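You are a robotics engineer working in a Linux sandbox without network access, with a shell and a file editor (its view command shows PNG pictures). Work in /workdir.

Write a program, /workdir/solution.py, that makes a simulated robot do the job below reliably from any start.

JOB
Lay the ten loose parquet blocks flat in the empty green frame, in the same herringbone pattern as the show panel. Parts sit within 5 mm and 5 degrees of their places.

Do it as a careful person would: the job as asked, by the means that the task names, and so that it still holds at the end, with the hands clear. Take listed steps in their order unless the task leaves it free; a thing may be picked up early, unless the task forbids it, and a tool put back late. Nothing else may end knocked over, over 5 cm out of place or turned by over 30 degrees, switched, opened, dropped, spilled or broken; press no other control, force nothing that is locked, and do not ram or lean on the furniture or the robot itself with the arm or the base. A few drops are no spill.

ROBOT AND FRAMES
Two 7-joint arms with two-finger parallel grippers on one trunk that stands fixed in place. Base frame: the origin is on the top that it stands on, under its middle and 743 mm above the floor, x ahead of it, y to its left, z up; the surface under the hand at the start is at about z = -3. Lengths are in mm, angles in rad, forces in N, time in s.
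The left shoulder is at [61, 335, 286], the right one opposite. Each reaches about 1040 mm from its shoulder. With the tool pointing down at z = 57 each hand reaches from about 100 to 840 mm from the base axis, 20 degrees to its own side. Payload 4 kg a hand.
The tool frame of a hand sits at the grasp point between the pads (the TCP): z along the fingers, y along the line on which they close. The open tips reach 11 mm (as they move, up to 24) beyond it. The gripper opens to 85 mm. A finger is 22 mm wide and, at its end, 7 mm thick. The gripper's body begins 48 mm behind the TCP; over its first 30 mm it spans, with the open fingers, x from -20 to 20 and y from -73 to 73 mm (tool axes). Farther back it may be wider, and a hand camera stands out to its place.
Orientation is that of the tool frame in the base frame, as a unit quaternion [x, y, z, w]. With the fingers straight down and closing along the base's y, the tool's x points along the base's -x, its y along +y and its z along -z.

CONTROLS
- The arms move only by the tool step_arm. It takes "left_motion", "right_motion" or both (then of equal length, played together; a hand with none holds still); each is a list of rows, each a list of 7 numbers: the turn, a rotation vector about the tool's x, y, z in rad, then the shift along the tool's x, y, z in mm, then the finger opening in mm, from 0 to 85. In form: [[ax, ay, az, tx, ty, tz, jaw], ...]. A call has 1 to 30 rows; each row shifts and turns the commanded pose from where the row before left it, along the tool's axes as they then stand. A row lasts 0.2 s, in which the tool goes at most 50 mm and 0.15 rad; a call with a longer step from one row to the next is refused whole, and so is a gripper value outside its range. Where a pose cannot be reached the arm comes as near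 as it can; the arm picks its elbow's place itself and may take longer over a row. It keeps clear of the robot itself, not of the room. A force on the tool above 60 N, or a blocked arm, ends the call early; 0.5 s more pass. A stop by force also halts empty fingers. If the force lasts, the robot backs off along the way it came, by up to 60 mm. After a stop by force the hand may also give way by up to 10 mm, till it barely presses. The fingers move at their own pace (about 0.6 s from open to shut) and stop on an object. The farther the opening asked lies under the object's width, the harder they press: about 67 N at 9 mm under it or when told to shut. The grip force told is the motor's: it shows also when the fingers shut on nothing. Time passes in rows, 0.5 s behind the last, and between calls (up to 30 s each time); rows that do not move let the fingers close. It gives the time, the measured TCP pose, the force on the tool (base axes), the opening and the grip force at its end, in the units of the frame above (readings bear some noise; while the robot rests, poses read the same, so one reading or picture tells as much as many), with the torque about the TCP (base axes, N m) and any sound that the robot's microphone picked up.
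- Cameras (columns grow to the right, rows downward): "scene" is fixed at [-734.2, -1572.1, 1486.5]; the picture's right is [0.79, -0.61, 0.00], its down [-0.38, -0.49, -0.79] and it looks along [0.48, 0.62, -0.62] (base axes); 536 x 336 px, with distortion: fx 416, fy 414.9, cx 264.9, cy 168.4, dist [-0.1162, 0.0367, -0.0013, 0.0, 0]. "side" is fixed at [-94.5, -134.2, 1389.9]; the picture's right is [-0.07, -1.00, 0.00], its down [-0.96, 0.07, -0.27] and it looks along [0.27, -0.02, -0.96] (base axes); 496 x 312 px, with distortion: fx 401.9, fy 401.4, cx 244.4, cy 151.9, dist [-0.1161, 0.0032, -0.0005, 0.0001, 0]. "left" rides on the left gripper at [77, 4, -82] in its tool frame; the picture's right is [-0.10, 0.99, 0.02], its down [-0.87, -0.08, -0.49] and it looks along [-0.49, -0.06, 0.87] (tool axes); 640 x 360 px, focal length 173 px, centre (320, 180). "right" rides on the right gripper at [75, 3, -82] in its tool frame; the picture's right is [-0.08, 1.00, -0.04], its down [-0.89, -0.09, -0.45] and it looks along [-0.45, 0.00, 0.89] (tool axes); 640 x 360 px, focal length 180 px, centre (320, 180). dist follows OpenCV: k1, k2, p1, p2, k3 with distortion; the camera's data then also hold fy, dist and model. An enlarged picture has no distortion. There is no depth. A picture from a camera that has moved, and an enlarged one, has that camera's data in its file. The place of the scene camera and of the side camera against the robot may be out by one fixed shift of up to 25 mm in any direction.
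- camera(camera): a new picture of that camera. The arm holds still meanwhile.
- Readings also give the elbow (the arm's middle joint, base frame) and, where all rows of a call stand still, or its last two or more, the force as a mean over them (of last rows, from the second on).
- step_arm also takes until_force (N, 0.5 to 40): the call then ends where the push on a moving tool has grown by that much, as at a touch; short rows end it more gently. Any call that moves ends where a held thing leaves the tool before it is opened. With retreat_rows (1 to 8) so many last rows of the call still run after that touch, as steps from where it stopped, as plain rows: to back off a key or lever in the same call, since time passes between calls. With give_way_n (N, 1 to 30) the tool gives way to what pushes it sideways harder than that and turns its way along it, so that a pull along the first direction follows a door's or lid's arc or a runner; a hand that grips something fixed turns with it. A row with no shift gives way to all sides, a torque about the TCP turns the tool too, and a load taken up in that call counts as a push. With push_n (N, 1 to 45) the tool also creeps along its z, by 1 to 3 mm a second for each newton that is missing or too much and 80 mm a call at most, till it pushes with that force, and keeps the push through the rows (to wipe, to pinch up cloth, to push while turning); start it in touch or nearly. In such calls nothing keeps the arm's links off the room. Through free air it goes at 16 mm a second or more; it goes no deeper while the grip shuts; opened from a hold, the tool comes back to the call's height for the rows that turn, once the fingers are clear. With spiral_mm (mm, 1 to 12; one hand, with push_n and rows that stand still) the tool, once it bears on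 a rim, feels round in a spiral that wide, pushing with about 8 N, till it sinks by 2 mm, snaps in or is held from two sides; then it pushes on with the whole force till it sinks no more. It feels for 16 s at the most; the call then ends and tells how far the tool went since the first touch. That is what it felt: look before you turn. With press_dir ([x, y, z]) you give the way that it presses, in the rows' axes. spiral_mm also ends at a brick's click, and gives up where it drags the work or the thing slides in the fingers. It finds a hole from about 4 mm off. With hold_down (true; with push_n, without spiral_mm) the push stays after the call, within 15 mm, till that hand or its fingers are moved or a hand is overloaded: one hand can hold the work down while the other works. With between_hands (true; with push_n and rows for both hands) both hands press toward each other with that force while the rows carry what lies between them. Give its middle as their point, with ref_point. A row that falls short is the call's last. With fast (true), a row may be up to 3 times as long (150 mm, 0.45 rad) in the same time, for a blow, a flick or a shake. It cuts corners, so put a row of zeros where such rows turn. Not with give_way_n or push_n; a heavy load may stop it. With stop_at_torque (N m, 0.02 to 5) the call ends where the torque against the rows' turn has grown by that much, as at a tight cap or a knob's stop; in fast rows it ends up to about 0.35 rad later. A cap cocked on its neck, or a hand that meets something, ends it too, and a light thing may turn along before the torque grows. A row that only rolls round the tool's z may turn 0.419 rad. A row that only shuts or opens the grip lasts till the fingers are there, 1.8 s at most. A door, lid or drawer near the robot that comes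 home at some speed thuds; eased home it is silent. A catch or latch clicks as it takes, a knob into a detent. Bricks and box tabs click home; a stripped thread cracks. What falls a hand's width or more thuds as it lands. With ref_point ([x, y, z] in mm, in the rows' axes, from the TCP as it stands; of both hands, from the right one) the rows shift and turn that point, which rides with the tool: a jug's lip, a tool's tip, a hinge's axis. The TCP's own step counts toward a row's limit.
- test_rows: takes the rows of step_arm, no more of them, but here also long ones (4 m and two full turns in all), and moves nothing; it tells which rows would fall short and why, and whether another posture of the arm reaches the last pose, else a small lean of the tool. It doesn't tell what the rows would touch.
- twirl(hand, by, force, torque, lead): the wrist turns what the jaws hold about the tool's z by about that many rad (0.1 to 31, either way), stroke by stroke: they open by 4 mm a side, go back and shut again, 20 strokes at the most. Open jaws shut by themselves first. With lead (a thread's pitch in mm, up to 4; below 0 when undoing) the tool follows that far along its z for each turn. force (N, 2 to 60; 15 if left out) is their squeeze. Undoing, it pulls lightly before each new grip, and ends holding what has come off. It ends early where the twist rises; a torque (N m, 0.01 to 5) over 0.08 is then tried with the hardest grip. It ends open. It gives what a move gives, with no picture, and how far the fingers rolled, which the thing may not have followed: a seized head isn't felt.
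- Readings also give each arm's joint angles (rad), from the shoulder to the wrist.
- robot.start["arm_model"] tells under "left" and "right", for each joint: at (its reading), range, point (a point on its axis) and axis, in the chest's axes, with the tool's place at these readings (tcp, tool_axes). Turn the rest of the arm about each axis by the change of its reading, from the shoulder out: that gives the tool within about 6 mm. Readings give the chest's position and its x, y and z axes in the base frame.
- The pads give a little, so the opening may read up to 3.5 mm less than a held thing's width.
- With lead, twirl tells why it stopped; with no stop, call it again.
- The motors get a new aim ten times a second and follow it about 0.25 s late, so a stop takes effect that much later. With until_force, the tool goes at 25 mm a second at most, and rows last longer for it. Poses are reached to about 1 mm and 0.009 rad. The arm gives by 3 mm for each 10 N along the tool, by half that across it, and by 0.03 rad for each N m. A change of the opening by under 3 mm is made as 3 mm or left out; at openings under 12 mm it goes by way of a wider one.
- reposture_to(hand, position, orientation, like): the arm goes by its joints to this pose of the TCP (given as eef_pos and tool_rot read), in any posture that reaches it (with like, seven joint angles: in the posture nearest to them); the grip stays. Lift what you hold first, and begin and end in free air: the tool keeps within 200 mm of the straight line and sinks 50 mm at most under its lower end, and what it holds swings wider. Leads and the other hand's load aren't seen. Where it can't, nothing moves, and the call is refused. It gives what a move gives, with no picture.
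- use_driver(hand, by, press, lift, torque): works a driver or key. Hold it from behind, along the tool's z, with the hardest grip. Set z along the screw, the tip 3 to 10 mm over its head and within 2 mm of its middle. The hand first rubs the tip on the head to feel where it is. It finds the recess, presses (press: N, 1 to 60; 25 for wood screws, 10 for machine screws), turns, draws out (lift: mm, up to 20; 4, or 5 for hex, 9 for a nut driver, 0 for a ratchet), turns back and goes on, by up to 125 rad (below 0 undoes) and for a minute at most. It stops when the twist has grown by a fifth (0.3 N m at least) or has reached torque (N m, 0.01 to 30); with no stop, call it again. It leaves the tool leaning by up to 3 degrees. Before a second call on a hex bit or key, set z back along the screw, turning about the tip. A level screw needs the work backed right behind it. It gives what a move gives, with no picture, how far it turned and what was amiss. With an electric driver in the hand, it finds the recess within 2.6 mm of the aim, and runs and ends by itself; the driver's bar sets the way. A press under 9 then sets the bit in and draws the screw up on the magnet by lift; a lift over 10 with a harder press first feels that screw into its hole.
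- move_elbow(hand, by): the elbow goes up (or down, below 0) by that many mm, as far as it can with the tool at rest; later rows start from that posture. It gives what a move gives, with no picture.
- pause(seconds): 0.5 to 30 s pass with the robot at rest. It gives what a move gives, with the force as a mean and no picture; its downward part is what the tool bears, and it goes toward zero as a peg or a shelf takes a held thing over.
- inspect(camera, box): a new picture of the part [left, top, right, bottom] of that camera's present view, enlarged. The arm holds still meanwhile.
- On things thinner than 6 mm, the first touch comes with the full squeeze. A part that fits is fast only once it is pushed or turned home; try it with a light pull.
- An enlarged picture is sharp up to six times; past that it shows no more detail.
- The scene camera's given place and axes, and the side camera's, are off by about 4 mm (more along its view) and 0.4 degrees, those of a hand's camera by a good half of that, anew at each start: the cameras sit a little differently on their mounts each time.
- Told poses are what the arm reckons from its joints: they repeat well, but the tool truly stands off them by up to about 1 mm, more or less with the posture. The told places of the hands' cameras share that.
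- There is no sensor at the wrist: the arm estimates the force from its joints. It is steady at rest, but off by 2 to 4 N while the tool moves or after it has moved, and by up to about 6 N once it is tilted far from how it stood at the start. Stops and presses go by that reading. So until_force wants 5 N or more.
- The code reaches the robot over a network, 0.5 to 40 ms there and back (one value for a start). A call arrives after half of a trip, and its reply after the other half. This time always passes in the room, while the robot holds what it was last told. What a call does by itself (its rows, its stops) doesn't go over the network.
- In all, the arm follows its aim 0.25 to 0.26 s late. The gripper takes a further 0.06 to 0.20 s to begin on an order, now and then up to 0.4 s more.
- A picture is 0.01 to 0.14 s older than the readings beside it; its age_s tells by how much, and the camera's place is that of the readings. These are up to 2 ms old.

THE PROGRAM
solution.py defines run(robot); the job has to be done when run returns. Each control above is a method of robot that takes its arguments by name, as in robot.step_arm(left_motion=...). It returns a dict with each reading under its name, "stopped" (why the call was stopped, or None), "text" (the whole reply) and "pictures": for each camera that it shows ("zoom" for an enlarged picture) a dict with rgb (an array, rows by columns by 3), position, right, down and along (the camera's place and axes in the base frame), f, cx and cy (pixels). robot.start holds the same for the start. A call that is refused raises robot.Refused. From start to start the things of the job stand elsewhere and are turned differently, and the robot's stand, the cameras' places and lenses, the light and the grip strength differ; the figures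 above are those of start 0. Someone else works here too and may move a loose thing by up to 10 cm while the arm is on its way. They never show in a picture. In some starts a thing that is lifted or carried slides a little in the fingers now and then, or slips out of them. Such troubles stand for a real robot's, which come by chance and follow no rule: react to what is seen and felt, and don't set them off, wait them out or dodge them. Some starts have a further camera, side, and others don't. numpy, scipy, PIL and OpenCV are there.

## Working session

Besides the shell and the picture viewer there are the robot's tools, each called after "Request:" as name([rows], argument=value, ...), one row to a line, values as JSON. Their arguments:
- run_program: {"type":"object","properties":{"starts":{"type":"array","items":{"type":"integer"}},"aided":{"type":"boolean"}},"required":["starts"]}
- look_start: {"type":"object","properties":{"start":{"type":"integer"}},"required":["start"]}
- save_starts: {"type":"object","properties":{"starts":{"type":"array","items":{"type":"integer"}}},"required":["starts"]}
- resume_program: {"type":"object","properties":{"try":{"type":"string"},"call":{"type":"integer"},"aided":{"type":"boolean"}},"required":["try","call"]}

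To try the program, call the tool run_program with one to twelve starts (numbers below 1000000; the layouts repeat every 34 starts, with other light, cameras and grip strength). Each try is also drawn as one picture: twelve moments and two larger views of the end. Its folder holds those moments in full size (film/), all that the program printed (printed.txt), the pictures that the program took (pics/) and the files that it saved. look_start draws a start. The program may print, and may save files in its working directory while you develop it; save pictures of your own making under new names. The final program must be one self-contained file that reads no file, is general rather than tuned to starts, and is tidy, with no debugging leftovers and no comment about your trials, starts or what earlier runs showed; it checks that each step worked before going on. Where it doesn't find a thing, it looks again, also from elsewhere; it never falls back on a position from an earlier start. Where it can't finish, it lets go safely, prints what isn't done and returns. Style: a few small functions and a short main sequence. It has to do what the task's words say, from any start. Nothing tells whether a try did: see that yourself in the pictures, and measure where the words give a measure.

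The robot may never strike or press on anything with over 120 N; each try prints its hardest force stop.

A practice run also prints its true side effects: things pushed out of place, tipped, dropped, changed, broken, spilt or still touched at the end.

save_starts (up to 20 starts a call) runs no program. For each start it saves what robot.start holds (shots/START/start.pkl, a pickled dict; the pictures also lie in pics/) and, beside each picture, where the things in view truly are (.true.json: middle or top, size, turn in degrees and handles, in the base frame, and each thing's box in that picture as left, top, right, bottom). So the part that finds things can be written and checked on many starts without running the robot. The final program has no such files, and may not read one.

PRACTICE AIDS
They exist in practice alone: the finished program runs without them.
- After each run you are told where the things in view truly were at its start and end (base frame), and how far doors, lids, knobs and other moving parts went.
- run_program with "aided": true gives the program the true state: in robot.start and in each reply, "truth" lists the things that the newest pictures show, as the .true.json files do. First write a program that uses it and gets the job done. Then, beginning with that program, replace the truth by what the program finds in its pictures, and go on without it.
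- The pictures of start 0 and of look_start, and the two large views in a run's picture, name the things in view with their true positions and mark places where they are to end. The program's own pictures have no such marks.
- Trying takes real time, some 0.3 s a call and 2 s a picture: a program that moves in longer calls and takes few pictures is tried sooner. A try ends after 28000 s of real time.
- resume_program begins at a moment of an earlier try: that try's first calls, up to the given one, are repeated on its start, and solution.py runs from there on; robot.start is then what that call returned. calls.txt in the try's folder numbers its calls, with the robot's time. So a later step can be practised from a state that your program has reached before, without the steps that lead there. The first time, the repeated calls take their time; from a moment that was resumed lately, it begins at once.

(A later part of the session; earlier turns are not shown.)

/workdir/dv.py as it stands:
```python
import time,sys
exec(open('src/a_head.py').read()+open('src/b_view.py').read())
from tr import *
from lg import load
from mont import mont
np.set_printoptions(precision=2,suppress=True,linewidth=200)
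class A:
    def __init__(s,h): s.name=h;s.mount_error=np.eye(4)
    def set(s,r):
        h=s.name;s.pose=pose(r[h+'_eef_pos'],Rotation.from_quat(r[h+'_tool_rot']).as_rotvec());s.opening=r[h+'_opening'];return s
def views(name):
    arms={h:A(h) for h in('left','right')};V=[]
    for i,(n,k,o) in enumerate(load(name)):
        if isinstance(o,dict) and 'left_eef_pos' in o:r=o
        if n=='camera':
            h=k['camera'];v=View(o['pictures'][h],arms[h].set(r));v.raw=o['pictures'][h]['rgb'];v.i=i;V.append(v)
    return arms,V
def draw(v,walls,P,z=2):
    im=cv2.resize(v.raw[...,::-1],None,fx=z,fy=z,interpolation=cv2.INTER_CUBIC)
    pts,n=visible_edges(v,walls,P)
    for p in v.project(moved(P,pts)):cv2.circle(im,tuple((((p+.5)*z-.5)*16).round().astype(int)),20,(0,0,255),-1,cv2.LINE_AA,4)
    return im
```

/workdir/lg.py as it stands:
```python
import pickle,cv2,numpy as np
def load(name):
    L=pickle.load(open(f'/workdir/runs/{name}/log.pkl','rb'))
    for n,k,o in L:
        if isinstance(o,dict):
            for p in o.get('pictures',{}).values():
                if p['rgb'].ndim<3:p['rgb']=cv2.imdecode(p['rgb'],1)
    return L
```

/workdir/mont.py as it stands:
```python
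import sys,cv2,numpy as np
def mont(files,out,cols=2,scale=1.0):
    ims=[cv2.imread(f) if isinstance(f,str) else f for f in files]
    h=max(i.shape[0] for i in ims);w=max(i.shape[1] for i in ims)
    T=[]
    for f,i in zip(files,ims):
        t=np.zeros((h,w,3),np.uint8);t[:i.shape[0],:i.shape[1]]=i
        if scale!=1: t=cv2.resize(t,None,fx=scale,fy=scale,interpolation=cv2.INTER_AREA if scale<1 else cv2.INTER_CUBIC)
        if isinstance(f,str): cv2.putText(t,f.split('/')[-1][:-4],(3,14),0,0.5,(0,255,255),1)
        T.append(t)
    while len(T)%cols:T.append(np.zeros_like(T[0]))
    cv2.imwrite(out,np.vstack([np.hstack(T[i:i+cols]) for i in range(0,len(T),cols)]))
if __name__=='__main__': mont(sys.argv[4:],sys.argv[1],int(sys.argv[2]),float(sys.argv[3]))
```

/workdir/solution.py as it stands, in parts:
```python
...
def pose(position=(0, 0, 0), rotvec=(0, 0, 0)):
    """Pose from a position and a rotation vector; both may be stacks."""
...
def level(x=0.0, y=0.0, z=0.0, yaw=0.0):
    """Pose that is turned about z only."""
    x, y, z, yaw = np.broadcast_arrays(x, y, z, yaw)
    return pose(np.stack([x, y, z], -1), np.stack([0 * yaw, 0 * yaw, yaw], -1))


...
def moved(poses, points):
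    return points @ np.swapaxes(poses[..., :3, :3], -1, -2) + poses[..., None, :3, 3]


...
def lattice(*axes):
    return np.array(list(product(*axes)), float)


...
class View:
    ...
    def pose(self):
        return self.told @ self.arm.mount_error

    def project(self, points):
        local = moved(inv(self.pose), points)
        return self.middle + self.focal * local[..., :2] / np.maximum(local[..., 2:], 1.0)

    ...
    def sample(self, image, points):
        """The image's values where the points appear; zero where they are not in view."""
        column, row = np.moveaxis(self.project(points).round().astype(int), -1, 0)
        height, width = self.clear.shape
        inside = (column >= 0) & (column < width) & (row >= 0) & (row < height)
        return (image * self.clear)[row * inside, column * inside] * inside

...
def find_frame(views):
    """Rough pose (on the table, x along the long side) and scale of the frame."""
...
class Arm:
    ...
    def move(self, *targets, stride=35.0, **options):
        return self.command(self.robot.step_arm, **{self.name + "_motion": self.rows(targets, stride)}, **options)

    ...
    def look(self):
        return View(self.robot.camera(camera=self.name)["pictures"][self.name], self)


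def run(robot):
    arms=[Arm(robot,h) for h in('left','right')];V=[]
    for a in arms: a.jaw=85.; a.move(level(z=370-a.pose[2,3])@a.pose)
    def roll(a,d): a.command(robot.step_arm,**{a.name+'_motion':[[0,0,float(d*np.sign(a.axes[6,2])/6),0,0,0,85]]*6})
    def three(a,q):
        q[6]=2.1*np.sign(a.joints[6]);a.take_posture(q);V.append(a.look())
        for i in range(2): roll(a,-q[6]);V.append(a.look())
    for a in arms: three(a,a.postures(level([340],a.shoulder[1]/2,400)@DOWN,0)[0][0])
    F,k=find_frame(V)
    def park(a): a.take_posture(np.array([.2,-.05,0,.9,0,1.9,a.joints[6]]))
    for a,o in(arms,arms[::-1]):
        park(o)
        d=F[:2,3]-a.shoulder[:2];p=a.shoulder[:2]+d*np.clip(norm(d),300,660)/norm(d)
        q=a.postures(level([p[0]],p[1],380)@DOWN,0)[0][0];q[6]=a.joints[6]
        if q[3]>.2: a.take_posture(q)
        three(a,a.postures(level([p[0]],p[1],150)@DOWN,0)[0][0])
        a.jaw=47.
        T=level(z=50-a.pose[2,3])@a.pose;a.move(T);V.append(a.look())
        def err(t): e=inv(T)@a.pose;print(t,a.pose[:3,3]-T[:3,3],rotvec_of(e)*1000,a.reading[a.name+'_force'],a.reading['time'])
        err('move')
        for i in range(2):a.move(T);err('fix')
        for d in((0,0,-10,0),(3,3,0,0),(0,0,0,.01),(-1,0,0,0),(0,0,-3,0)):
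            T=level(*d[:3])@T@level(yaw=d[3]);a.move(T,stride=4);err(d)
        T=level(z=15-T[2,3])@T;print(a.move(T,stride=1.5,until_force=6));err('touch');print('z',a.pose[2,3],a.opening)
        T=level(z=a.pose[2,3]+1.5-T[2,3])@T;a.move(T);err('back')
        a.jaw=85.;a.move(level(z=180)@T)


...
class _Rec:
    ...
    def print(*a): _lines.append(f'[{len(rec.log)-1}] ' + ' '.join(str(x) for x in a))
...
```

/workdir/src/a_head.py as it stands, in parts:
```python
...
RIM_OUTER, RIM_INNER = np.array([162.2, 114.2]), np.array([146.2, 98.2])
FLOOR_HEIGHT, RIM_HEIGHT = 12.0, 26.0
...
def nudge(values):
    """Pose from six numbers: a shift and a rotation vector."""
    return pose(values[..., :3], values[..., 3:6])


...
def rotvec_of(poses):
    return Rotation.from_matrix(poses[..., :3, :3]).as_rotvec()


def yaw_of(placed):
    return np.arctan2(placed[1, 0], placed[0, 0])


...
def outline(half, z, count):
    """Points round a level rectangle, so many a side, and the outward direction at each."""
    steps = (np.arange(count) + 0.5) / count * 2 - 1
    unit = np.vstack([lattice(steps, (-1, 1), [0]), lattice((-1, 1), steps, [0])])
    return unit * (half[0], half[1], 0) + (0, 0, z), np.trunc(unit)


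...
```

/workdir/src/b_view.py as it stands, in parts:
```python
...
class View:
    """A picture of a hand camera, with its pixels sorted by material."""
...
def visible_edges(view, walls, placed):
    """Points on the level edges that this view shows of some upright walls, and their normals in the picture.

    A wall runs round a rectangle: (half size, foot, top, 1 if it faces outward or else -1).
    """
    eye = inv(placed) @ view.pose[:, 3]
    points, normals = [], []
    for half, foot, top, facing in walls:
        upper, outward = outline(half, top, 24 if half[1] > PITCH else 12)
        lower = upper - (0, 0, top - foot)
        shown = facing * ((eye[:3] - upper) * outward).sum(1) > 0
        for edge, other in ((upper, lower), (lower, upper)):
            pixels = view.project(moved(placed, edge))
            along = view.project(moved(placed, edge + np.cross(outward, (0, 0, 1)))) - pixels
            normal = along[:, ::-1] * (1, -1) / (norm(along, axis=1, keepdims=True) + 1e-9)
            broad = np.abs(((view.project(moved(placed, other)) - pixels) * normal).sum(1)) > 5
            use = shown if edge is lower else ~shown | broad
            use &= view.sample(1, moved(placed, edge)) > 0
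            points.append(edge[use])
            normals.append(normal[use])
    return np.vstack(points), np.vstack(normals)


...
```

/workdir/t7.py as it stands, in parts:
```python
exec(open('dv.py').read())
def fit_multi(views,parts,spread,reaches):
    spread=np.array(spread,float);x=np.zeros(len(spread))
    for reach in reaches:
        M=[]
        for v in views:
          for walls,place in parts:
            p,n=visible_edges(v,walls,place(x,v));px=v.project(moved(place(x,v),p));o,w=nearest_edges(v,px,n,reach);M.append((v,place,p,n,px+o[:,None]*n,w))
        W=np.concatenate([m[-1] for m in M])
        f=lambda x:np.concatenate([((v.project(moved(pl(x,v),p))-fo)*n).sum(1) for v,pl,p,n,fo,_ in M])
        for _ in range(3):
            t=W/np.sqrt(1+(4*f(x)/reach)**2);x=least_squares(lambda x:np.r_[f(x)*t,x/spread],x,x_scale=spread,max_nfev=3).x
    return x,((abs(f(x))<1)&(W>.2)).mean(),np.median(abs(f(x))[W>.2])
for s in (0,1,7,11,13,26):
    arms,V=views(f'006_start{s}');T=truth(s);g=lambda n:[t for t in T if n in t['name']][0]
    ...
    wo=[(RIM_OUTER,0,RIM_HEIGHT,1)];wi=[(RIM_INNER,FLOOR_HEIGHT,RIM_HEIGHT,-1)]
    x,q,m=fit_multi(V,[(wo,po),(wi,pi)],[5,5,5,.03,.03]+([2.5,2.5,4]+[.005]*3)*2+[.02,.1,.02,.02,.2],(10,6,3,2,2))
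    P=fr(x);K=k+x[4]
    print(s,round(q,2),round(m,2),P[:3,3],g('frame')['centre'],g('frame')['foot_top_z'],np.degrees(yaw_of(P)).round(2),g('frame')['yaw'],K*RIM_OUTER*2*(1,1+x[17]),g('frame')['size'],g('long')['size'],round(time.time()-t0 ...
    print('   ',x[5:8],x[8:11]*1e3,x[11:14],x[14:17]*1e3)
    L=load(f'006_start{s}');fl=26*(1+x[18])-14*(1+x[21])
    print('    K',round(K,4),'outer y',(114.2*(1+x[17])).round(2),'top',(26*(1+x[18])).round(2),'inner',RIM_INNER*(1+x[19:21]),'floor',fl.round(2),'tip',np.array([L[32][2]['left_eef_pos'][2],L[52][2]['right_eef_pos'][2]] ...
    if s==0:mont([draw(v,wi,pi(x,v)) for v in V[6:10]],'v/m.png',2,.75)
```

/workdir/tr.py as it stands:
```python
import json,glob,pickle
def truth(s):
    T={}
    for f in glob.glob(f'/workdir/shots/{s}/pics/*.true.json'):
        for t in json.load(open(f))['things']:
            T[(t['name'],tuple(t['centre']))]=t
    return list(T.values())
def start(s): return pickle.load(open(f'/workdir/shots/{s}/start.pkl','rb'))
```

```bash
cd /workdir && python3 - <<'E'
s=open('solution.py').read()
s=s.replace("V.append(a.look())","lk(a)")
s=s.replace("    def roll(a,d)","""    S={}
    def lk(a):
        v=a.look();V.append(v)
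        if 'F' in S:
            for c in moved(S['F'],lattice((-150,150),(-102,102),[20])*S['k']):
                p=v.project(c[None])[0]
                if v.sample(1,c[None])[0]:
                    x,y=np.clip(p,(56,32),(640-56,360-32)).round()
                    robot.inspect(camera=a.name,box=[x-56,y-32,x+56,y+31])
    def roll(a,d)""")
s=s.replace("    F,k=find_frame(V)\n","    F,k=find_frame(V);S['F']=F;S['k']=k\n")
a=s.index("        def err(t)");b=s.index("        a.jaw=85.;a.move(level(z=180)")
s=s[:a]+"        T=level(z=15-T[2,3])@T;a.move(T,stride=1.5,until_force=6);print('z',a.pose[2,3],a.opening)\n"+s[b:]
open('solution.py','w').write(s)
E
```

```text
(no output)
```

Request:
run_program(starts=[0,7,13], aided=true)

```text
start 0: the program ran to its end; ended at 61 s after 58 calls; force stops 0; side effects: none; picture: runs/007_start0/film.png
truly, at the start (base frame, mm): long smoked oak block middle [372.0, 160.0, 7.0], turned 90.0 degrees; long oak block middle [128.0, 152.0, 7.0], turned -39.0 degrees; long oak block middle [263.0, 181.0, 7.0], turned 72.0 degrees; short smoked oak block middle [182.0, -366.0, 7.0], turned 74.0 degrees; long oak block middle [598.0, 190.0, 7.0], turned 143.0 degrees; square smoked oak block middle [125.0, -532.0, 7.0], turned 175.0 degrees; square smoked oak block middle [499.0, -399.0, 7.0], turned -97.0 degrees; short smoked oak block middle [390.0, -381.0, 7.0], turned -38.0 degrees; long oak block middle [457.0, -266.0, 7.0], turned 103.0 degrees; long smoked oak block middle [391.0, -579.0, 7.0], turned -157.0 degrees; show panel middle [627.0, -177.0, 134.0], turned -93.0 degrees; parquet frame middle [287.0, -117.0, 9.0], turned -92.0 degrees
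truly, at the end (base frame, mm): long smoked oak block middle [372.0, 160.0, 7.0], turned 90.0 degrees; long oak block middle [128.0, 152.0, 7.0], turned -39.0 degrees; long oak block middle [263.0, 181.0, 7.0], turned 72.0 degrees; short smoked oak block middle [182.0, -366.0, 7.0], turned 74.0 degrees; long oak block middle [598.0, 190.0, 7.0], turned 143.0 degrees; square smoked oak block middle [125.0, -532.0, 7.0], turned 175.0 degrees; square smoked oak block middle [499.0, -399.0, 7.0], turned -97.0 degrees; short smoked oak block middle [390.0, -381.0, 7.0], turned -38.0 degrees; long oak block middle [457.0, -266.0, 7.0], turned 103.0 degrees; long smoked oak block middle [391.0, -579.0, 7.0], turned -157.0 degrees; parquet frame middle [287.0, -117.0, 9.0], turned -92.0 degrees; show panel middle [627.0, -177.0, 134.0], turned -93.0 degrees

start 7: the program ran to its end; ended at 63 s after 58 calls; force stops 0; side effects: none; picture: runs/007_start7/film.png
truly, at the start (base frame, mm): long smoked oak block middle [360.0, -280.0, 10.0], turned -82.0 degrees; long oak block middle [446.0, -311.0, 10.0], turned -78.0 degrees; long oak block middle [220.0, 262.0, 10.0], turned 82.0 degrees; short smoked oak block middle [284.0, -397.0, 10.0], turned -142.0 degrees; long oak block middle [412.0, 289.0, 10.0], turned -94.0 degrees; square smoked oak block middle [-9.0, -199.0, 10.0], turned -153.0 degrees; square smoked oak block middle [568.0, -238.0, 10.0], turned 36.0 degrees; short smoked oak block middle [257.0, -245.0, 10.0], turned 161.0 degrees; long oak block middle [596.0, 282.0, 10.0], turned -116.0 degrees; long smoked oak block middle [88.0, 169.0, 10.0], turned -56.0 degrees; show panel middle [624.0, -14.0, 127.0], turned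 -91.0 degrees; parquet frame middle [289.0, -8.0, 13.0], turned -91.0 degrees
truly, at the end (base frame, mm): long smoked oak block middle [360.0, -280.0, 10.0], turned -82.0 degrees; long oak block middle [446.0, -311.0, 10.0], turned -78.0 degrees; long oak block middle [220.0, 262.0, 10.0], turned 82.0 degrees; short smoked oak block middle [284.0, -397.0, 10.0], turned -142.0 degrees; long oak block middle [412.0, 289.0, 10.0], turned -94.0 degrees; square smoked oak block middle [-9.0, -199.0, 10.0], turned -153.0 degrees; square smoked oak block middle [568.0, -238.0, 10.0], turned 36.0 degrees; short smoked oak block middle [257.0, -245.0, 10.0], turned 161.0 degrees; long oak block middle [596.0, 282.0, 10.0], turned -116.0 degrees; long smoked oak block middle [88.0, 169.0, 10.0], turned -56.0 degrees; parquet frame middle [289.0, -8.0, 13.0], turned -91.0 degrees; show panel middle [624.0, -14.0, 127.0], turned -91.0 degrees

start 13: the program ran to its end; ended at 62 s after 57 calls; force stops 0; side effects: none; picture: runs/007_start13/film.png
truly, at the start (base frame, mm): long smoked oak block middle [83.0, 140.0, 5.0], turned -81.0 degrees; long oak block middle [251.0, 395.0, 5.0], turned -78.0 degrees; long oak block middle [378.0, -424.0, 5.0], turned -139.0 degrees; short smoked oak block middle [84.0, -195.0, 5.0], turned -64.0 degrees; long oak block middle [619.0, -285.0, 5.0], turned -97.0 degrees; square smoked oak block middle [187.0, -323.0, 5.0], turned 138.0 degrees; square smoked oak block middle [511.0, -171.0, 5.0], turned 144.0 degrees; short smoked oak block middle [331.0, -214.0, 5.0], turned -83.0 degrees; long oak block middle [473.0, 240.0, 5.0], turned -99.0 degrees; long smoked oak block middle [356.0, 451.0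, 5.0], turned -164.0 degrees; show panel middle [652.0, 103.0, 132.0], turned -83.0 degrees; parquet frame middle [312.0, 44.0, 7.0], turned -84.0 degrees; glide carton middle [701.0, -503.0, 41.0], turned -54.0 degrees
truly, at the end (base frame, mm): long smoked oak block middle [83.0, 140.0, 5.0], turned -81.0 degrees; long oak block middle [251.0, 395.0, 5.0], turned -78.0 degrees; long oak block middle [378.0, -424.0, 5.0], turned -139.0 degrees; short smoked oak block middle [84.0, -195.0, 5.0], turned -64.0 degrees; long oak block middle [619.0, -285.0, 5.0], turned -97.0 degrees; square smoked oak block middle [187.0, -323.0, 5.0], turned 138.0 degrees; square smoked oak block middle [511.0, -171.0, 5.0], turned 144.0 degrees; short smoked oak block middle [331.0, -214.0, 5.0], turned -83.0 degrees; long oak block middle [473.0, 240.0, 5.0], turned -99.0 degrees; long smoked oak block middle [356.0, 451.0, 5.0], turned -164.0 degrees; parquet frame middle [312.0, 44.0, 7.0], turned -84.0 degrees; show panel middle [652.0, 103.0, 132.0], turned -83.0 degrees
```

```bash
cd /workdir && python3 - <<'E'
s=open('dv.py').read()
s=s.replace("        if n=='camera':\n            h=k['camera'];v=View(o['pictures'][h],arms[h].set(r));v.raw=o['pictures'][h]['rgb']","        if n in('camera','inspect'):\n            h=k['camera'];p=list(o['pictures'].values())[0];v=View(p,arms[h].set(r),V[-1].table_colour if n=='inspect' else None);v.zoom=n=='inspect';v.raw=p['rgb']")
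open('dv.py','w').write(s)
s=open('t7.py').read()
s=s.replace("(0,1,7,11,13,26)","(0,7,13)").replace("006_","007_").replace("def fit_multi(views,parts,spread,reaches):","def fit_multi(views,parts,spread,reaches,x=None):").replace("x=np.zeros(len(spread))","x=np.zeros(len(spread)) if x is None else x")
s=s.replace("x,q,m=fit_multi(V,[(wo,po),(wi,pi)],[5,5,5,.03,.03]+([2.5,2.5,4]+[.005]*3)*2+[.02,.1,.02,.02,.2],(10,6,3,2,2))","sp=[5,5,5,.03,.03]+([2.5,2.5,4]+[.005]*3)*2+[.02,.1,.02,.02,.2];x,q,m=fit_multi([v for v in V if not v.zoom],[(wo,po),(wi,pi)],sp,(10,6,3));Z=[v for v in V if v.zoom];x,q,m=fit_multi(Z+V[:6],[(wo,po),(wi,pi)],sp,(16,10,6,4,4),x)")
s=s.replace("np.array([L[32][2]['left_eef_pos'][2],L[52][2]['right_eef_pos'][2]])","np.array([min(o['left_eef_pos'][2],o['right_eef_pos'][2]) for n,k,o in L if 'until_force' in k])")
s=s.replace("[draw(v,wi,pi(x,v)) for v in V[6:10]],'v/m.png',2,.75","[draw(v,wi,pi(x,v),1) for v in Z[:12]],'v/m.png',3,.9")
open('t7.py','w').write(s)
E
sed -i 's/24 if half\[1\] > PITCH else 12/int(np.clip(view.focal * half[0] \/ norm(eye[:3]) \/ 6, 10, 100))/' src/b_view.py; python3 t7.py
```

```text
0 0.53 0.85 [ 287.12 -117.1     3.54] [287.0, -117.0, 9.0] [-3.0, 22.0] 88.11 -92.0 [311.44 219.1 ] [311.0, 219.0, 25.0] [137.0, 45.0, 21.0] 8.9
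    [ 2.93  1.07 -1.13] [ 1.79 -1.97 -0.77] [ 1.39  1.03 -4.24] [-5.3  -6.87  0.15]
    K 0.9601 outer y 114.11 top 23.3 inner [142.4   94.98] floor 12.05 tip [14.19 14.89]
7 0.59 0.67 [289.26  -8.63  -1.66] [289.0, -8.0, 13.0] [-1.0, 26.0] 88.93 -91.0 [353.51 246.93] [349.0, 246.0, 28.0] [154.0, 51.0, 24.0] 8.6
    [-0.23  0.03 -4.7 ] [ 3.63 -5.51  4.76] [ 0.27 -0.69  1.02] [ 0.96  0.35 -2.09]
    K 1.0897 outer y 113.3 top 24.44 inner [141.84  94.7 ] floor 13.64 tip [19.29 19.89]
13 0.55 0.47 [312.35  44.01  -9.21] [312.0, 44.0, 7.0] [-7.0, 20.0] -83.95 -84.0 [327.67 231.2 ] [328.0, 231.0, 26.0] [145.0, 48.0, 22.0] 8.6
    [-1.4   0.72 -2.59] [-0.49 -0.76  4.46] [-2.15 -3.05  5.61] [-2.22  6.26  1.41]
    K 1.0101 outer y 114.44 top 25.03 inner [144.15  96.33] floor 11.17 tip [25.13 25.03]
```

View /workdir/v/m.png

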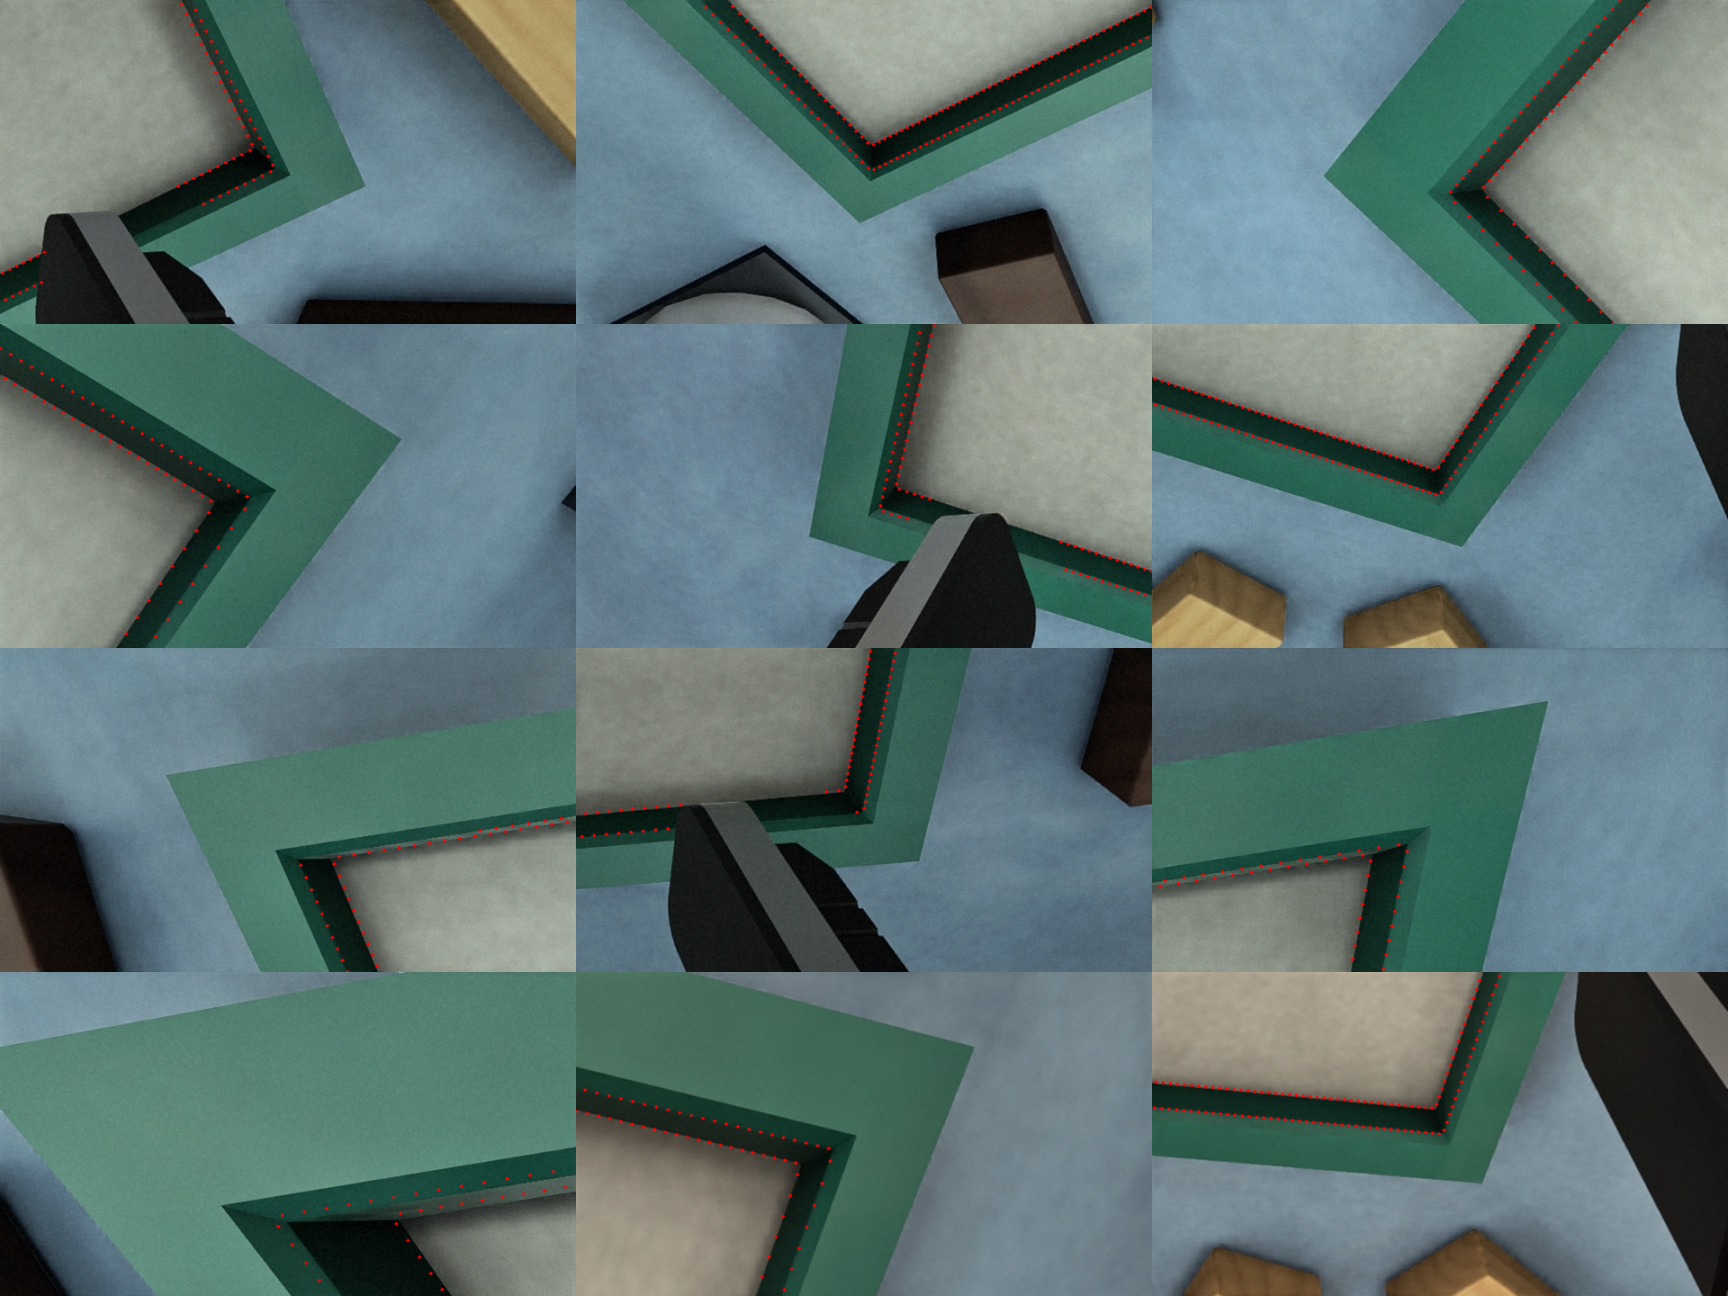

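```bash
cd /workdir && cat > t8.py <<'E'
src=open('t7.py').read();exec(src[:src.index('for s in (0,7')])
for s in (0,7,13):
    arms,V=views(f'007_start{s}');T=truth(s);g=lambda n:[t for t in T if n in t['name']][0]
    F,k=find_frame(V[:6]);t0=time.time()
    def cam(x,v):
        e=x[5:11] if v.arm.name=='left' else x[11:17]
        return v.pose@inv(nudge(e))@inv(v.pose)
    def fr(x):return F@level(*x[:4])@np.diag([k+x[4]]*3+[1])
    po=lambda x,v:cam(x,v)@fr(x)
    wo=[(RIM_OUTER,0,RIM_HEIGHT,1)]
    sp=[5,5,5,.03,.03]+([2.5,2.5,4]+[.005]*3)*2
    x,q,m=fit_multi([v for v in V if not v.zoom],[(wo,po)],sp,(10,6,3,2))
    Z=[v for v in V if v.zoom]
    for it in range(2):
        P=fr(x);K=k+x[4]
        print(s,round(q,2),round(m,2),P[:3,3],g('frame')['centre'],g('frame')['foot_top_z'],np.degrees(yaw_of(P)).round(2),g('frame')['yaw'],K*RIM_OUTER*2,g('frame')['size'],g('long')['size'],round(time.time()-t0,1))
        print('   ',x[5:8],x[8:11]*1e3,x[11:14],x[14:17]*1e3)
        if it==0:x,q,m=fit_multi(V,[(wo,po)],sp,(12,6,4,3),x)
    L=load(f'007_start{s}');print('   touch above table',np.array([min(o['left_eef_pos'][2],o['right_eef_pos'][2]) for n,kk,o in L if 'until_force' in kk])-P[2,3],K)
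    offs=np.arange(-22,3,.1);zs=np.arange(-3,30,.1);S=np.zeros((len(zs),len(offs)))
    for v in Z:
        gm=np.log(v.rgb+8);G=np.sqrt((cv2.Sobel(gm,-1,1,0)**2+cv2.Sobel(gm,-1,0,1)**2).sum(2));G=np.minimum(G,.8)*v.clear
        p,n=outline(RIM_OUTER*1,0,40);keep=(abs(p[:,0])<140)|(abs(p[:,1])<92);p,n=p[keep],n[keep]
        for a,b in zip(p,n):
            if not v.sample(1,moved(po(x,v),a[None]+(0,0,20)))[0]:continue
            X=a+offs[None,:,None]*b+zs[:,None,None]*np.array([0,0,1.]);u=v.project(moved(po(x,v),X)).astype(np.float32)
            S+=cv2.remap(G,u[...,0],u[...,1],cv2.INTER_LINEAR)
    mx=(S==ndimage.maximum_filter(S,25))&(S>.3*S.max())
    print('   ',[(round(162.2+offs[j],1),round(zs[i],1),int(S[i,j])) for i,j in np.argwhere(mx)])
    cv2.imwrite(f'v/s{s}.png',(S[::-1]/S.max()*255).astype(np.uint8))
mont([f'v/s{s}.png' for s in(0,7,13)],'v/m.png',3,1.5)
E
python3 t8.py | sed 's/np.float64//g'
```

```text
0 0.96 0.18 [ 287.15 -117.16   -1.63] [287.0, -117.0, 9.0] [-3.0, 22.0] 88.12 -92.0 [310.16 218.37] [311.0, 219.0, 25.0] [137.0, 45.0, 21.0] 1.4
    [ 3.17 -1.13  1.7 ] [ 1.39 -1.92 -0.27] [ 0.12 -0.71 -1.6 ] [-4.7  -3.79  0.19]
0 0.85 0.35 [ 287.25 -117.02    2.07] [287.0, -117.0, 9.0] [-3.0, 22.0] 88.16 -92.0 [310.65 218.72] [311.0, 219.0, 25.0] [137.0, 45.0, 21.0] 3.3
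    [ 3.1   0.18 -1.96] [-0.46 -2.52 -0.41] [ 0.83  1.   -5.04] [-4.5  -4.87 -1.02]
   touch above table [27.23 27.93] 0.9576293723330811
    [((158.3), (-2.9), 104), ((154.9), (-2.8), 92), ((157.6), (-1.3), 104), ((165.0), (-0.9), 77), ((153.5), (2.1), 114), ((162.9), (2.1), 81), ((158.7), (2.7), 87), ((157.8), (9.3), 91), ((160.8), (10.2), 58), ((150.4), (11.9), 106), ((144.2), (12.1), 178), ((153.2), (13.8), 102), ((144.3), (22.7), 189), ((162.2), (25.9), 175), ((146.2), (26.0), 174)]
7 0.69 0.37 [289.76  -8.88  -7.43] [289.0, -8.0, 13.0] [-1.0, 26.0] 89.06 -91.0 [349.33 245.96] [349.0, 246.0, 28.0] [154.0, 51.0, 24.0] 0.9
    [-1.29 -3.83  1.09] [ 1.88 -1.51  1.55] [ 0.1   4.3  -0.98] [-10.02   2.16  -8.35]
7 0.5 0.52 [289.45  -8.89  -9.46] [289.0, -8.0, 13.0] [-1.0, 26.0] 88.93 -91.0 [348.93 245.67] [349.0, 246.0, 28.0] [154.0, 51.0, 24.0] 2.9
    [-1.08 -5.17  2.82] [ 1.1  -3.32  3.74] [-2.03 11.52  1.82] [ 15.55   5.17 -10.7 ]
   touch above table [41.96 42.56] 1.0756076872658806
    [((162.3), (-3.0), 47), ((160.2), (-1.9), 47), ((157.5), (-0.7), 48), ((160.7), (-0.3), 47), ((165.1), (-0.1), 45), ((152.6), (0.2), 43), ((164.4), (3.6), 53), ((149.2), (4.8), 52), ((151.7), (5.1), 52), ((161.4), (5.4), 57), ((148.4), (8.4), 56), ((153.5), (9.3), 56), ((162.8), (9.6), 54), ((157.1), (10.7), 68), ((144.0), (12.7), 71), ((151.0), (13.5), 61), ((159.4), (14.1), 56), ((150.0), (17.6), 66), ((154.3), (18.6), 66), ((158.0), (19.5), 43), ((163.6), (19.6), 47), ((142.3), (20.6), 51), ((144.4), (22.9), 88), ((159.3), (23.9), 49), ((142.6), (24.8), 85), ((146.0), (26.2), 101), ((162.1), (26.3), 88), ((156.2), (26.8), 48), ((152.1), (27.6), 41), ((154.6), (28.5), 48), ((150.6), (29.8), 41)]
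13 0.96 0.19 [312.09  44.16  -9.17] [312.0, 44.0, 7.0] [-7.0, 20.0] -83.95 -84.0 [328.32 231.16] [328.0, 231.0, 26.0] [145.0, 48.0, 22.0] 1.0
    [-1.19  0.72 -4.1 ] [-2.79 -1.16  3.74] [-1.88 -2.27  4.05] [-2.27  4.08  0.76]
13 0.77 0.34 [312.21  44.13  -9.36] [312.0, 44.0, 7.0] [-7.0, 20.0] -84.02 -84.0 [327.91 230.87] [328.0, 231.0, 26.0] [145.0, 48.0, 22.0] 3.2
    [-0.77  0.97 -3.57] [-1.37 -2.38  4.99] [-2.87 -1.86  4.59] [-0.27  6.86  1.06]
   touch above table [36.56 36.46] 1.010814236938587
    [((158.5), (-3.0), 77), ((161.2), (0.7), 53), ((154.7), (1.1), 81), ((164.5), (2.3), 63), ((151.8), (4.2), 89), ((154.9), (5.7), 62), ((165.1), (7.0), 43), ((152.4), (7.9), 63), ((148.1), (8.1), 112), ((162.3), (9.9), 44), ((155.2), (11.8), 83), ((144.2), (12.2), 142), ((150.4), (13.2), 70), ((144.1), (23.2), 145), ((162.2), (26.1), 129), ((146.1), (26.2), 122)]
```

View /workdir/v/m.png

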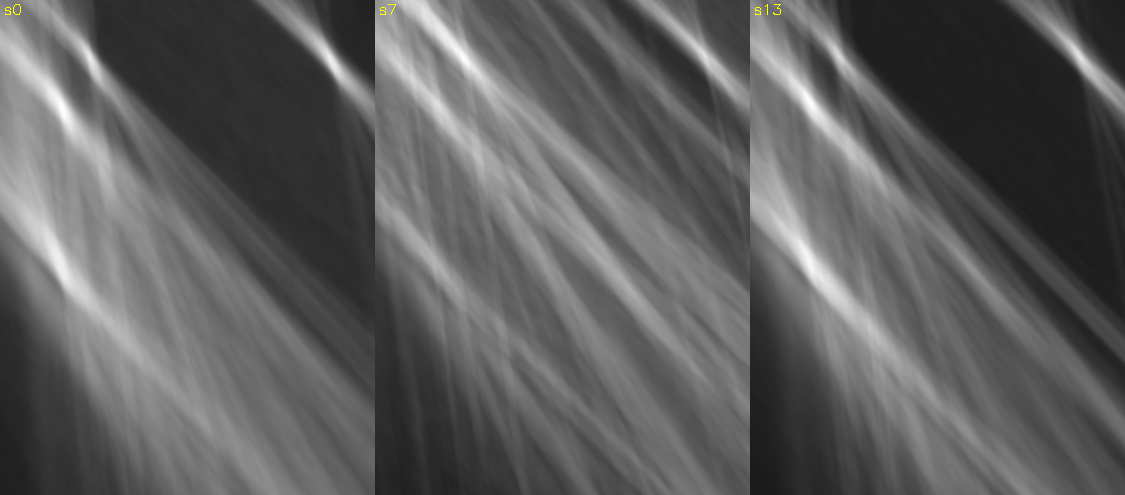

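```bash
cd /workdir
cat > t9.py <<'E'
exec(open('dv.py').read())
E=[]
for s in (0,1,7,11,13,26):
    aim={}
    for i,(n,k,o) in enumerate(load(f'006_start{s}')):
        if n=='reposture_to':h=k['hand'];aim[h]=pose(k['position'],Rotation.from_quat(k['orientation']).as_rotvec())
        elif n=='step_arm':
            h=[x for x in k if 'motion' in x][0][:-7]
            if h not in aim or 'until_force' in k:aim.pop(h,0);continue
            for r in k[h+'_motion']:aim[h]=aim[h]@pose(r[3:6],r[:3])
        else:continue
        P=A(h).set(o).pose;e=np.r_[P[:3,3]-aim[h][:3,3],rotvec_of(P@inv(aim[h]))*1e3];E.append(e)
        if s==0 and i>16:print(i,n,e)
print(np.std(E,0),np.abs(E).max(0))
E
python3 t9.py
```

```text
17 reposture_to [-0.1  -0.29 -0.4   6.22  1.1  -1.04]
19 step_arm [ 0.5   0.01 -0.2  -3.41  2.07 -5.43]
21 step_arm [-0.9  -0.19  0.1   4.05  1.86 -5.46]
23 step_arm [ 0.11 -0.19 -0.2   6.   -0.2  -1.46]
25 step_arm [ 0.51  0.11  0.5  -1.87  4.05  2.54]
26 step_arm [ 0.21 -0.29 -0.4   0.08  2.01 -3.53]
27 step_arm [ 0.29 -0.39  0.3   1.95 -2.05 -1.54]
28 step_arm [ 0.    0.21 -0.29  1.89 -4.05  0.45]
29 step_arm [ 0.3   0.2  -0.19 -5.93  0.22  4.42]
30 step_arm [-0.1  -0.3   0.02 -1.77  4.06  0.37]
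31 step_arm [ 0.49  0.09 -0.39  0.18  1.98 -3.69]
35 reposture_to [ 0.   -0.23  0.48  1.99 -3.19 -1.16]
36 reposture_to [-0.48 -0.03 -0.4   0.08 -2.71 -2.45]
37 reposture_to [ 0.31 -0.22 -0.3  -0.79  5.77  1.19]
39 step_arm [ 0.41 -0.42  0.2   2.01 -5.44 -0.8 ]
41 step_arm [ 0.21 -0.22 -0.4   2.1   1.83 -1.7 ]
43 step_arm [-0.28  0.09  0.2  -0.17  0.15  0.28]
45 step_arm [ 0.22 -0.51  0.5  -2.45 -1.54  2.26]
46 step_arm [-0.18 -0.41 -0.4  -4.72 -3.22  4.23]
47 step_arm [-0.35 -0.26 -0.   -4.12  0.74  2.27]
48 step_arm [ 0.04 -0.45  0.39 -3.53  4.7   0.3 ]
49 step_arm [ 0.44 -0.25 -0.11 -2.46 -1.55  0.1 ]
50 step_arm [-0.26 -0.45  0.28 -1.09 -5.82 -0.1 ]
51 step_arm [-0.24  0.05  0.19  0.14  2.08 -0.28]
[0.36 0.33 0.36 2.74 2.7  2.88] [1.15 0.91 1.01 6.22 5.88 8.56]
```

```bash
cd /workdir
cp solution.py exp_calib.py; python3 -c "
from lg import *
print([i for i,(n,k,o) in enumerate(load('007_start0')) if 'until_force' in k])"
cat src/a_head.py src/b_view.py > solution.py; cat >> solution.py <<'E'
def run(robot):
    r=robot.start;print(r.keys())
    def go(d,n,**kw):
        nonlocal r
        R=Rotation.from_quat(r['left_tool_rot']).as_matrix()
        r=robot.step_arm(left_motion=[[0,0,0,*(np.array(d)@R/n).tolist(),47]]*n,**kw)
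        print(d,r['time'],r['left_eef_pos'],r['left_force'],r['stopped'])
    go((0,0,3),1)
    go((90,0,0),30,until_force=12)
    go((-5,0,0),1)
    go((9,0,0),12,until_force=7)
    go((0,0,0),2)
    go((1,0,0),1);go((1,0,0),1);go((1,0,0),1)
    go((-8,0,0),1)
    go((9,0,0),6,until_force=7)
    go((-1,0,0),1)
    go((0,0,100),4)
    print([t for t in robot.camera(camera='left')['truth'] if 'frame' in t['name']])
E
```

```text
[35, 57]
```

Request:
resume_program(try="007_start0", call=35, aided=true)

```text
start 0: the program ran to its end; ended at 57 s after 13 calls; force stops 0; side effects: none; picture: runs/008_start0/film.png
truly, at the start (base frame, mm): long smoked oak block middle [372.0, 160.0, 7.0], turned 90.0 degrees; long oak block middle [128.0, 152.0, 7.0], turned -39.0 degrees; long oak block middle [263.0, 181.0, 7.0], turned 72.0 degrees; short smoked oak block middle [182.0, -366.0, 7.0], turned 74.0 degrees; long oak block middle [598.0, 190.0, 7.0], turned 143.0 degrees; square smoked oak block middle [125.0, -532.0, 7.0], turned 175.0 degrees; square smoked oak block middle [499.0, -399.0, 7.0], turned -97.0 degrees; short smoked oak block middle [390.0, -381.0, 7.0], turned -38.0 degrees; long oak block middle [457.0, -266.0, 7.0], turned 103.0 degrees; long smoked oak block middle [391.0, -579.0, 7.0], turned -157.0 degrees; show panel middle [627.0, -177.0, 134.0], turned -93.0 degrees; parquet frame middle [287.0, -117.0, 9.0], turned -92.0 degrees
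truly, at the end (base frame, mm): long smoked oak block middle [372.0, 160.0, 7.0], turned 90.0 degrees; long oak block middle [128.0, 152.0, 7.0], turned -39.0 degrees; long oak block middle [263.0, 181.0, 7.0], turned 72.0 degrees; short smoked oak block middle [182.0, -366.0, 7.0], turned 74.0 degrees; long oak block middle [598.0, 190.0, 7.0], turned 143.0 degrees; square smoked oak block middle [125.0, -532.0, 7.0], turned 175.0 degrees; square smoked oak block middle [499.0, -399.0, 7.0], turned -97.0 degrees; short smoked oak block middle [390.0, -381.0, 7.0], turned -38.0 degrees; long oak block middle [457.0, -266.0, 7.0], turned 103.0 degrees; long smoked oak block middle [391.0, -579.0, 7.0], turned -157.0 degrees; parquet frame middle [288.0, -118.0, 9.0], turned -92.0 degrees; show panel middle [627.0, -177.0, 134.0], turned -93.0 degrees
dict_keys(['stopped', 'text', 'time', 'left_eef_pos', 'left_tool_rot', 'left_force', 'left_wrist_torque', 'left_opening', 'left_grip_force', 'left_joint angles', 'left_elbow', 'right_eef_pos', 'right_tool_rot', 'right_force', 'right_wrist_torque', 'right_opening', 'right_grip_force', 'right_joint angles', 'right_elbow', "left joints allow a turn about the tool's z of", 'chest position', 'chest axes', 'stopped in row 16 (left hand)', 'truth', 'pictures', 'arm_model'])
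(0, 0, 3) 38.7 [287.8, -117.9, 32.9] [1.1, 0.1, -0.2] None
(90, 0, 0) 45.2 [368.0, -117.2, 31.8] [-1.3, 0.4, -0.7] stopped in row 30 (left hand): the force on the tool changed by as much as was asked; the commanded pose now lies on the row's line, as far along as the tool got
(-5, 0, 0) 46.0 [362.6, -116.6, 32.6] [1.0, 1.1, 0.2] None
(9, 0, 0) 49.2 [368.8, -117.5, 32.7] [-2.7, 1.9, 1.1] stopped in row 12 (left hand): the force on the tool changed by as much as was asked; the commanded pose now lies on the row's line, as far along as the tool got
(0, 0, 0) 50.1 [368.7, -117.5, 32.7] [-2.5, 1.8, 1.1] None
(1, 0, 0) 50.8 [368.8, -117.2, 32.7] [-4.9, 2.2, 1.2] None
(1, 0, 0) 51.5 [368.8, -117.3, 32.7] [-5.0, 2.1, 1.2] None
(1, 0, 0) 52.2 [368.9, -117.3, 32.7] [-7.3, 2.1, 1.6] None
(-8, 0, 0) 52.9 [364.1, -117.0, 32.4] [0.2, 2.5, -0.7] None
(9, 0, 0) 55.0 [369.0, -117.0, 32.6] [-1.3, 1.5, -0.9] stopped in row 6 (left hand): the force on the tool changed by as much as was asked; the commanded pose now lies on the row's line, as far along as the tool got
(-1, 0, 0) 55.7 [368.3, -116.5, 32.6] [0.0, 0.6, -1.3] None
(0, 0, 100) 57.0 [367.0, -116.8, 132.9] [-0.9, 0.9, -0.5] None
[{'name': 'parquet frame', 'centre': [288.0, -118.0, 9.0], 'size': [311.0, 219.0, 25.0], 'yaw': -92.0, 'tilt': 0, 'foot_top_z': [-3.0, 22.0]}]
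```

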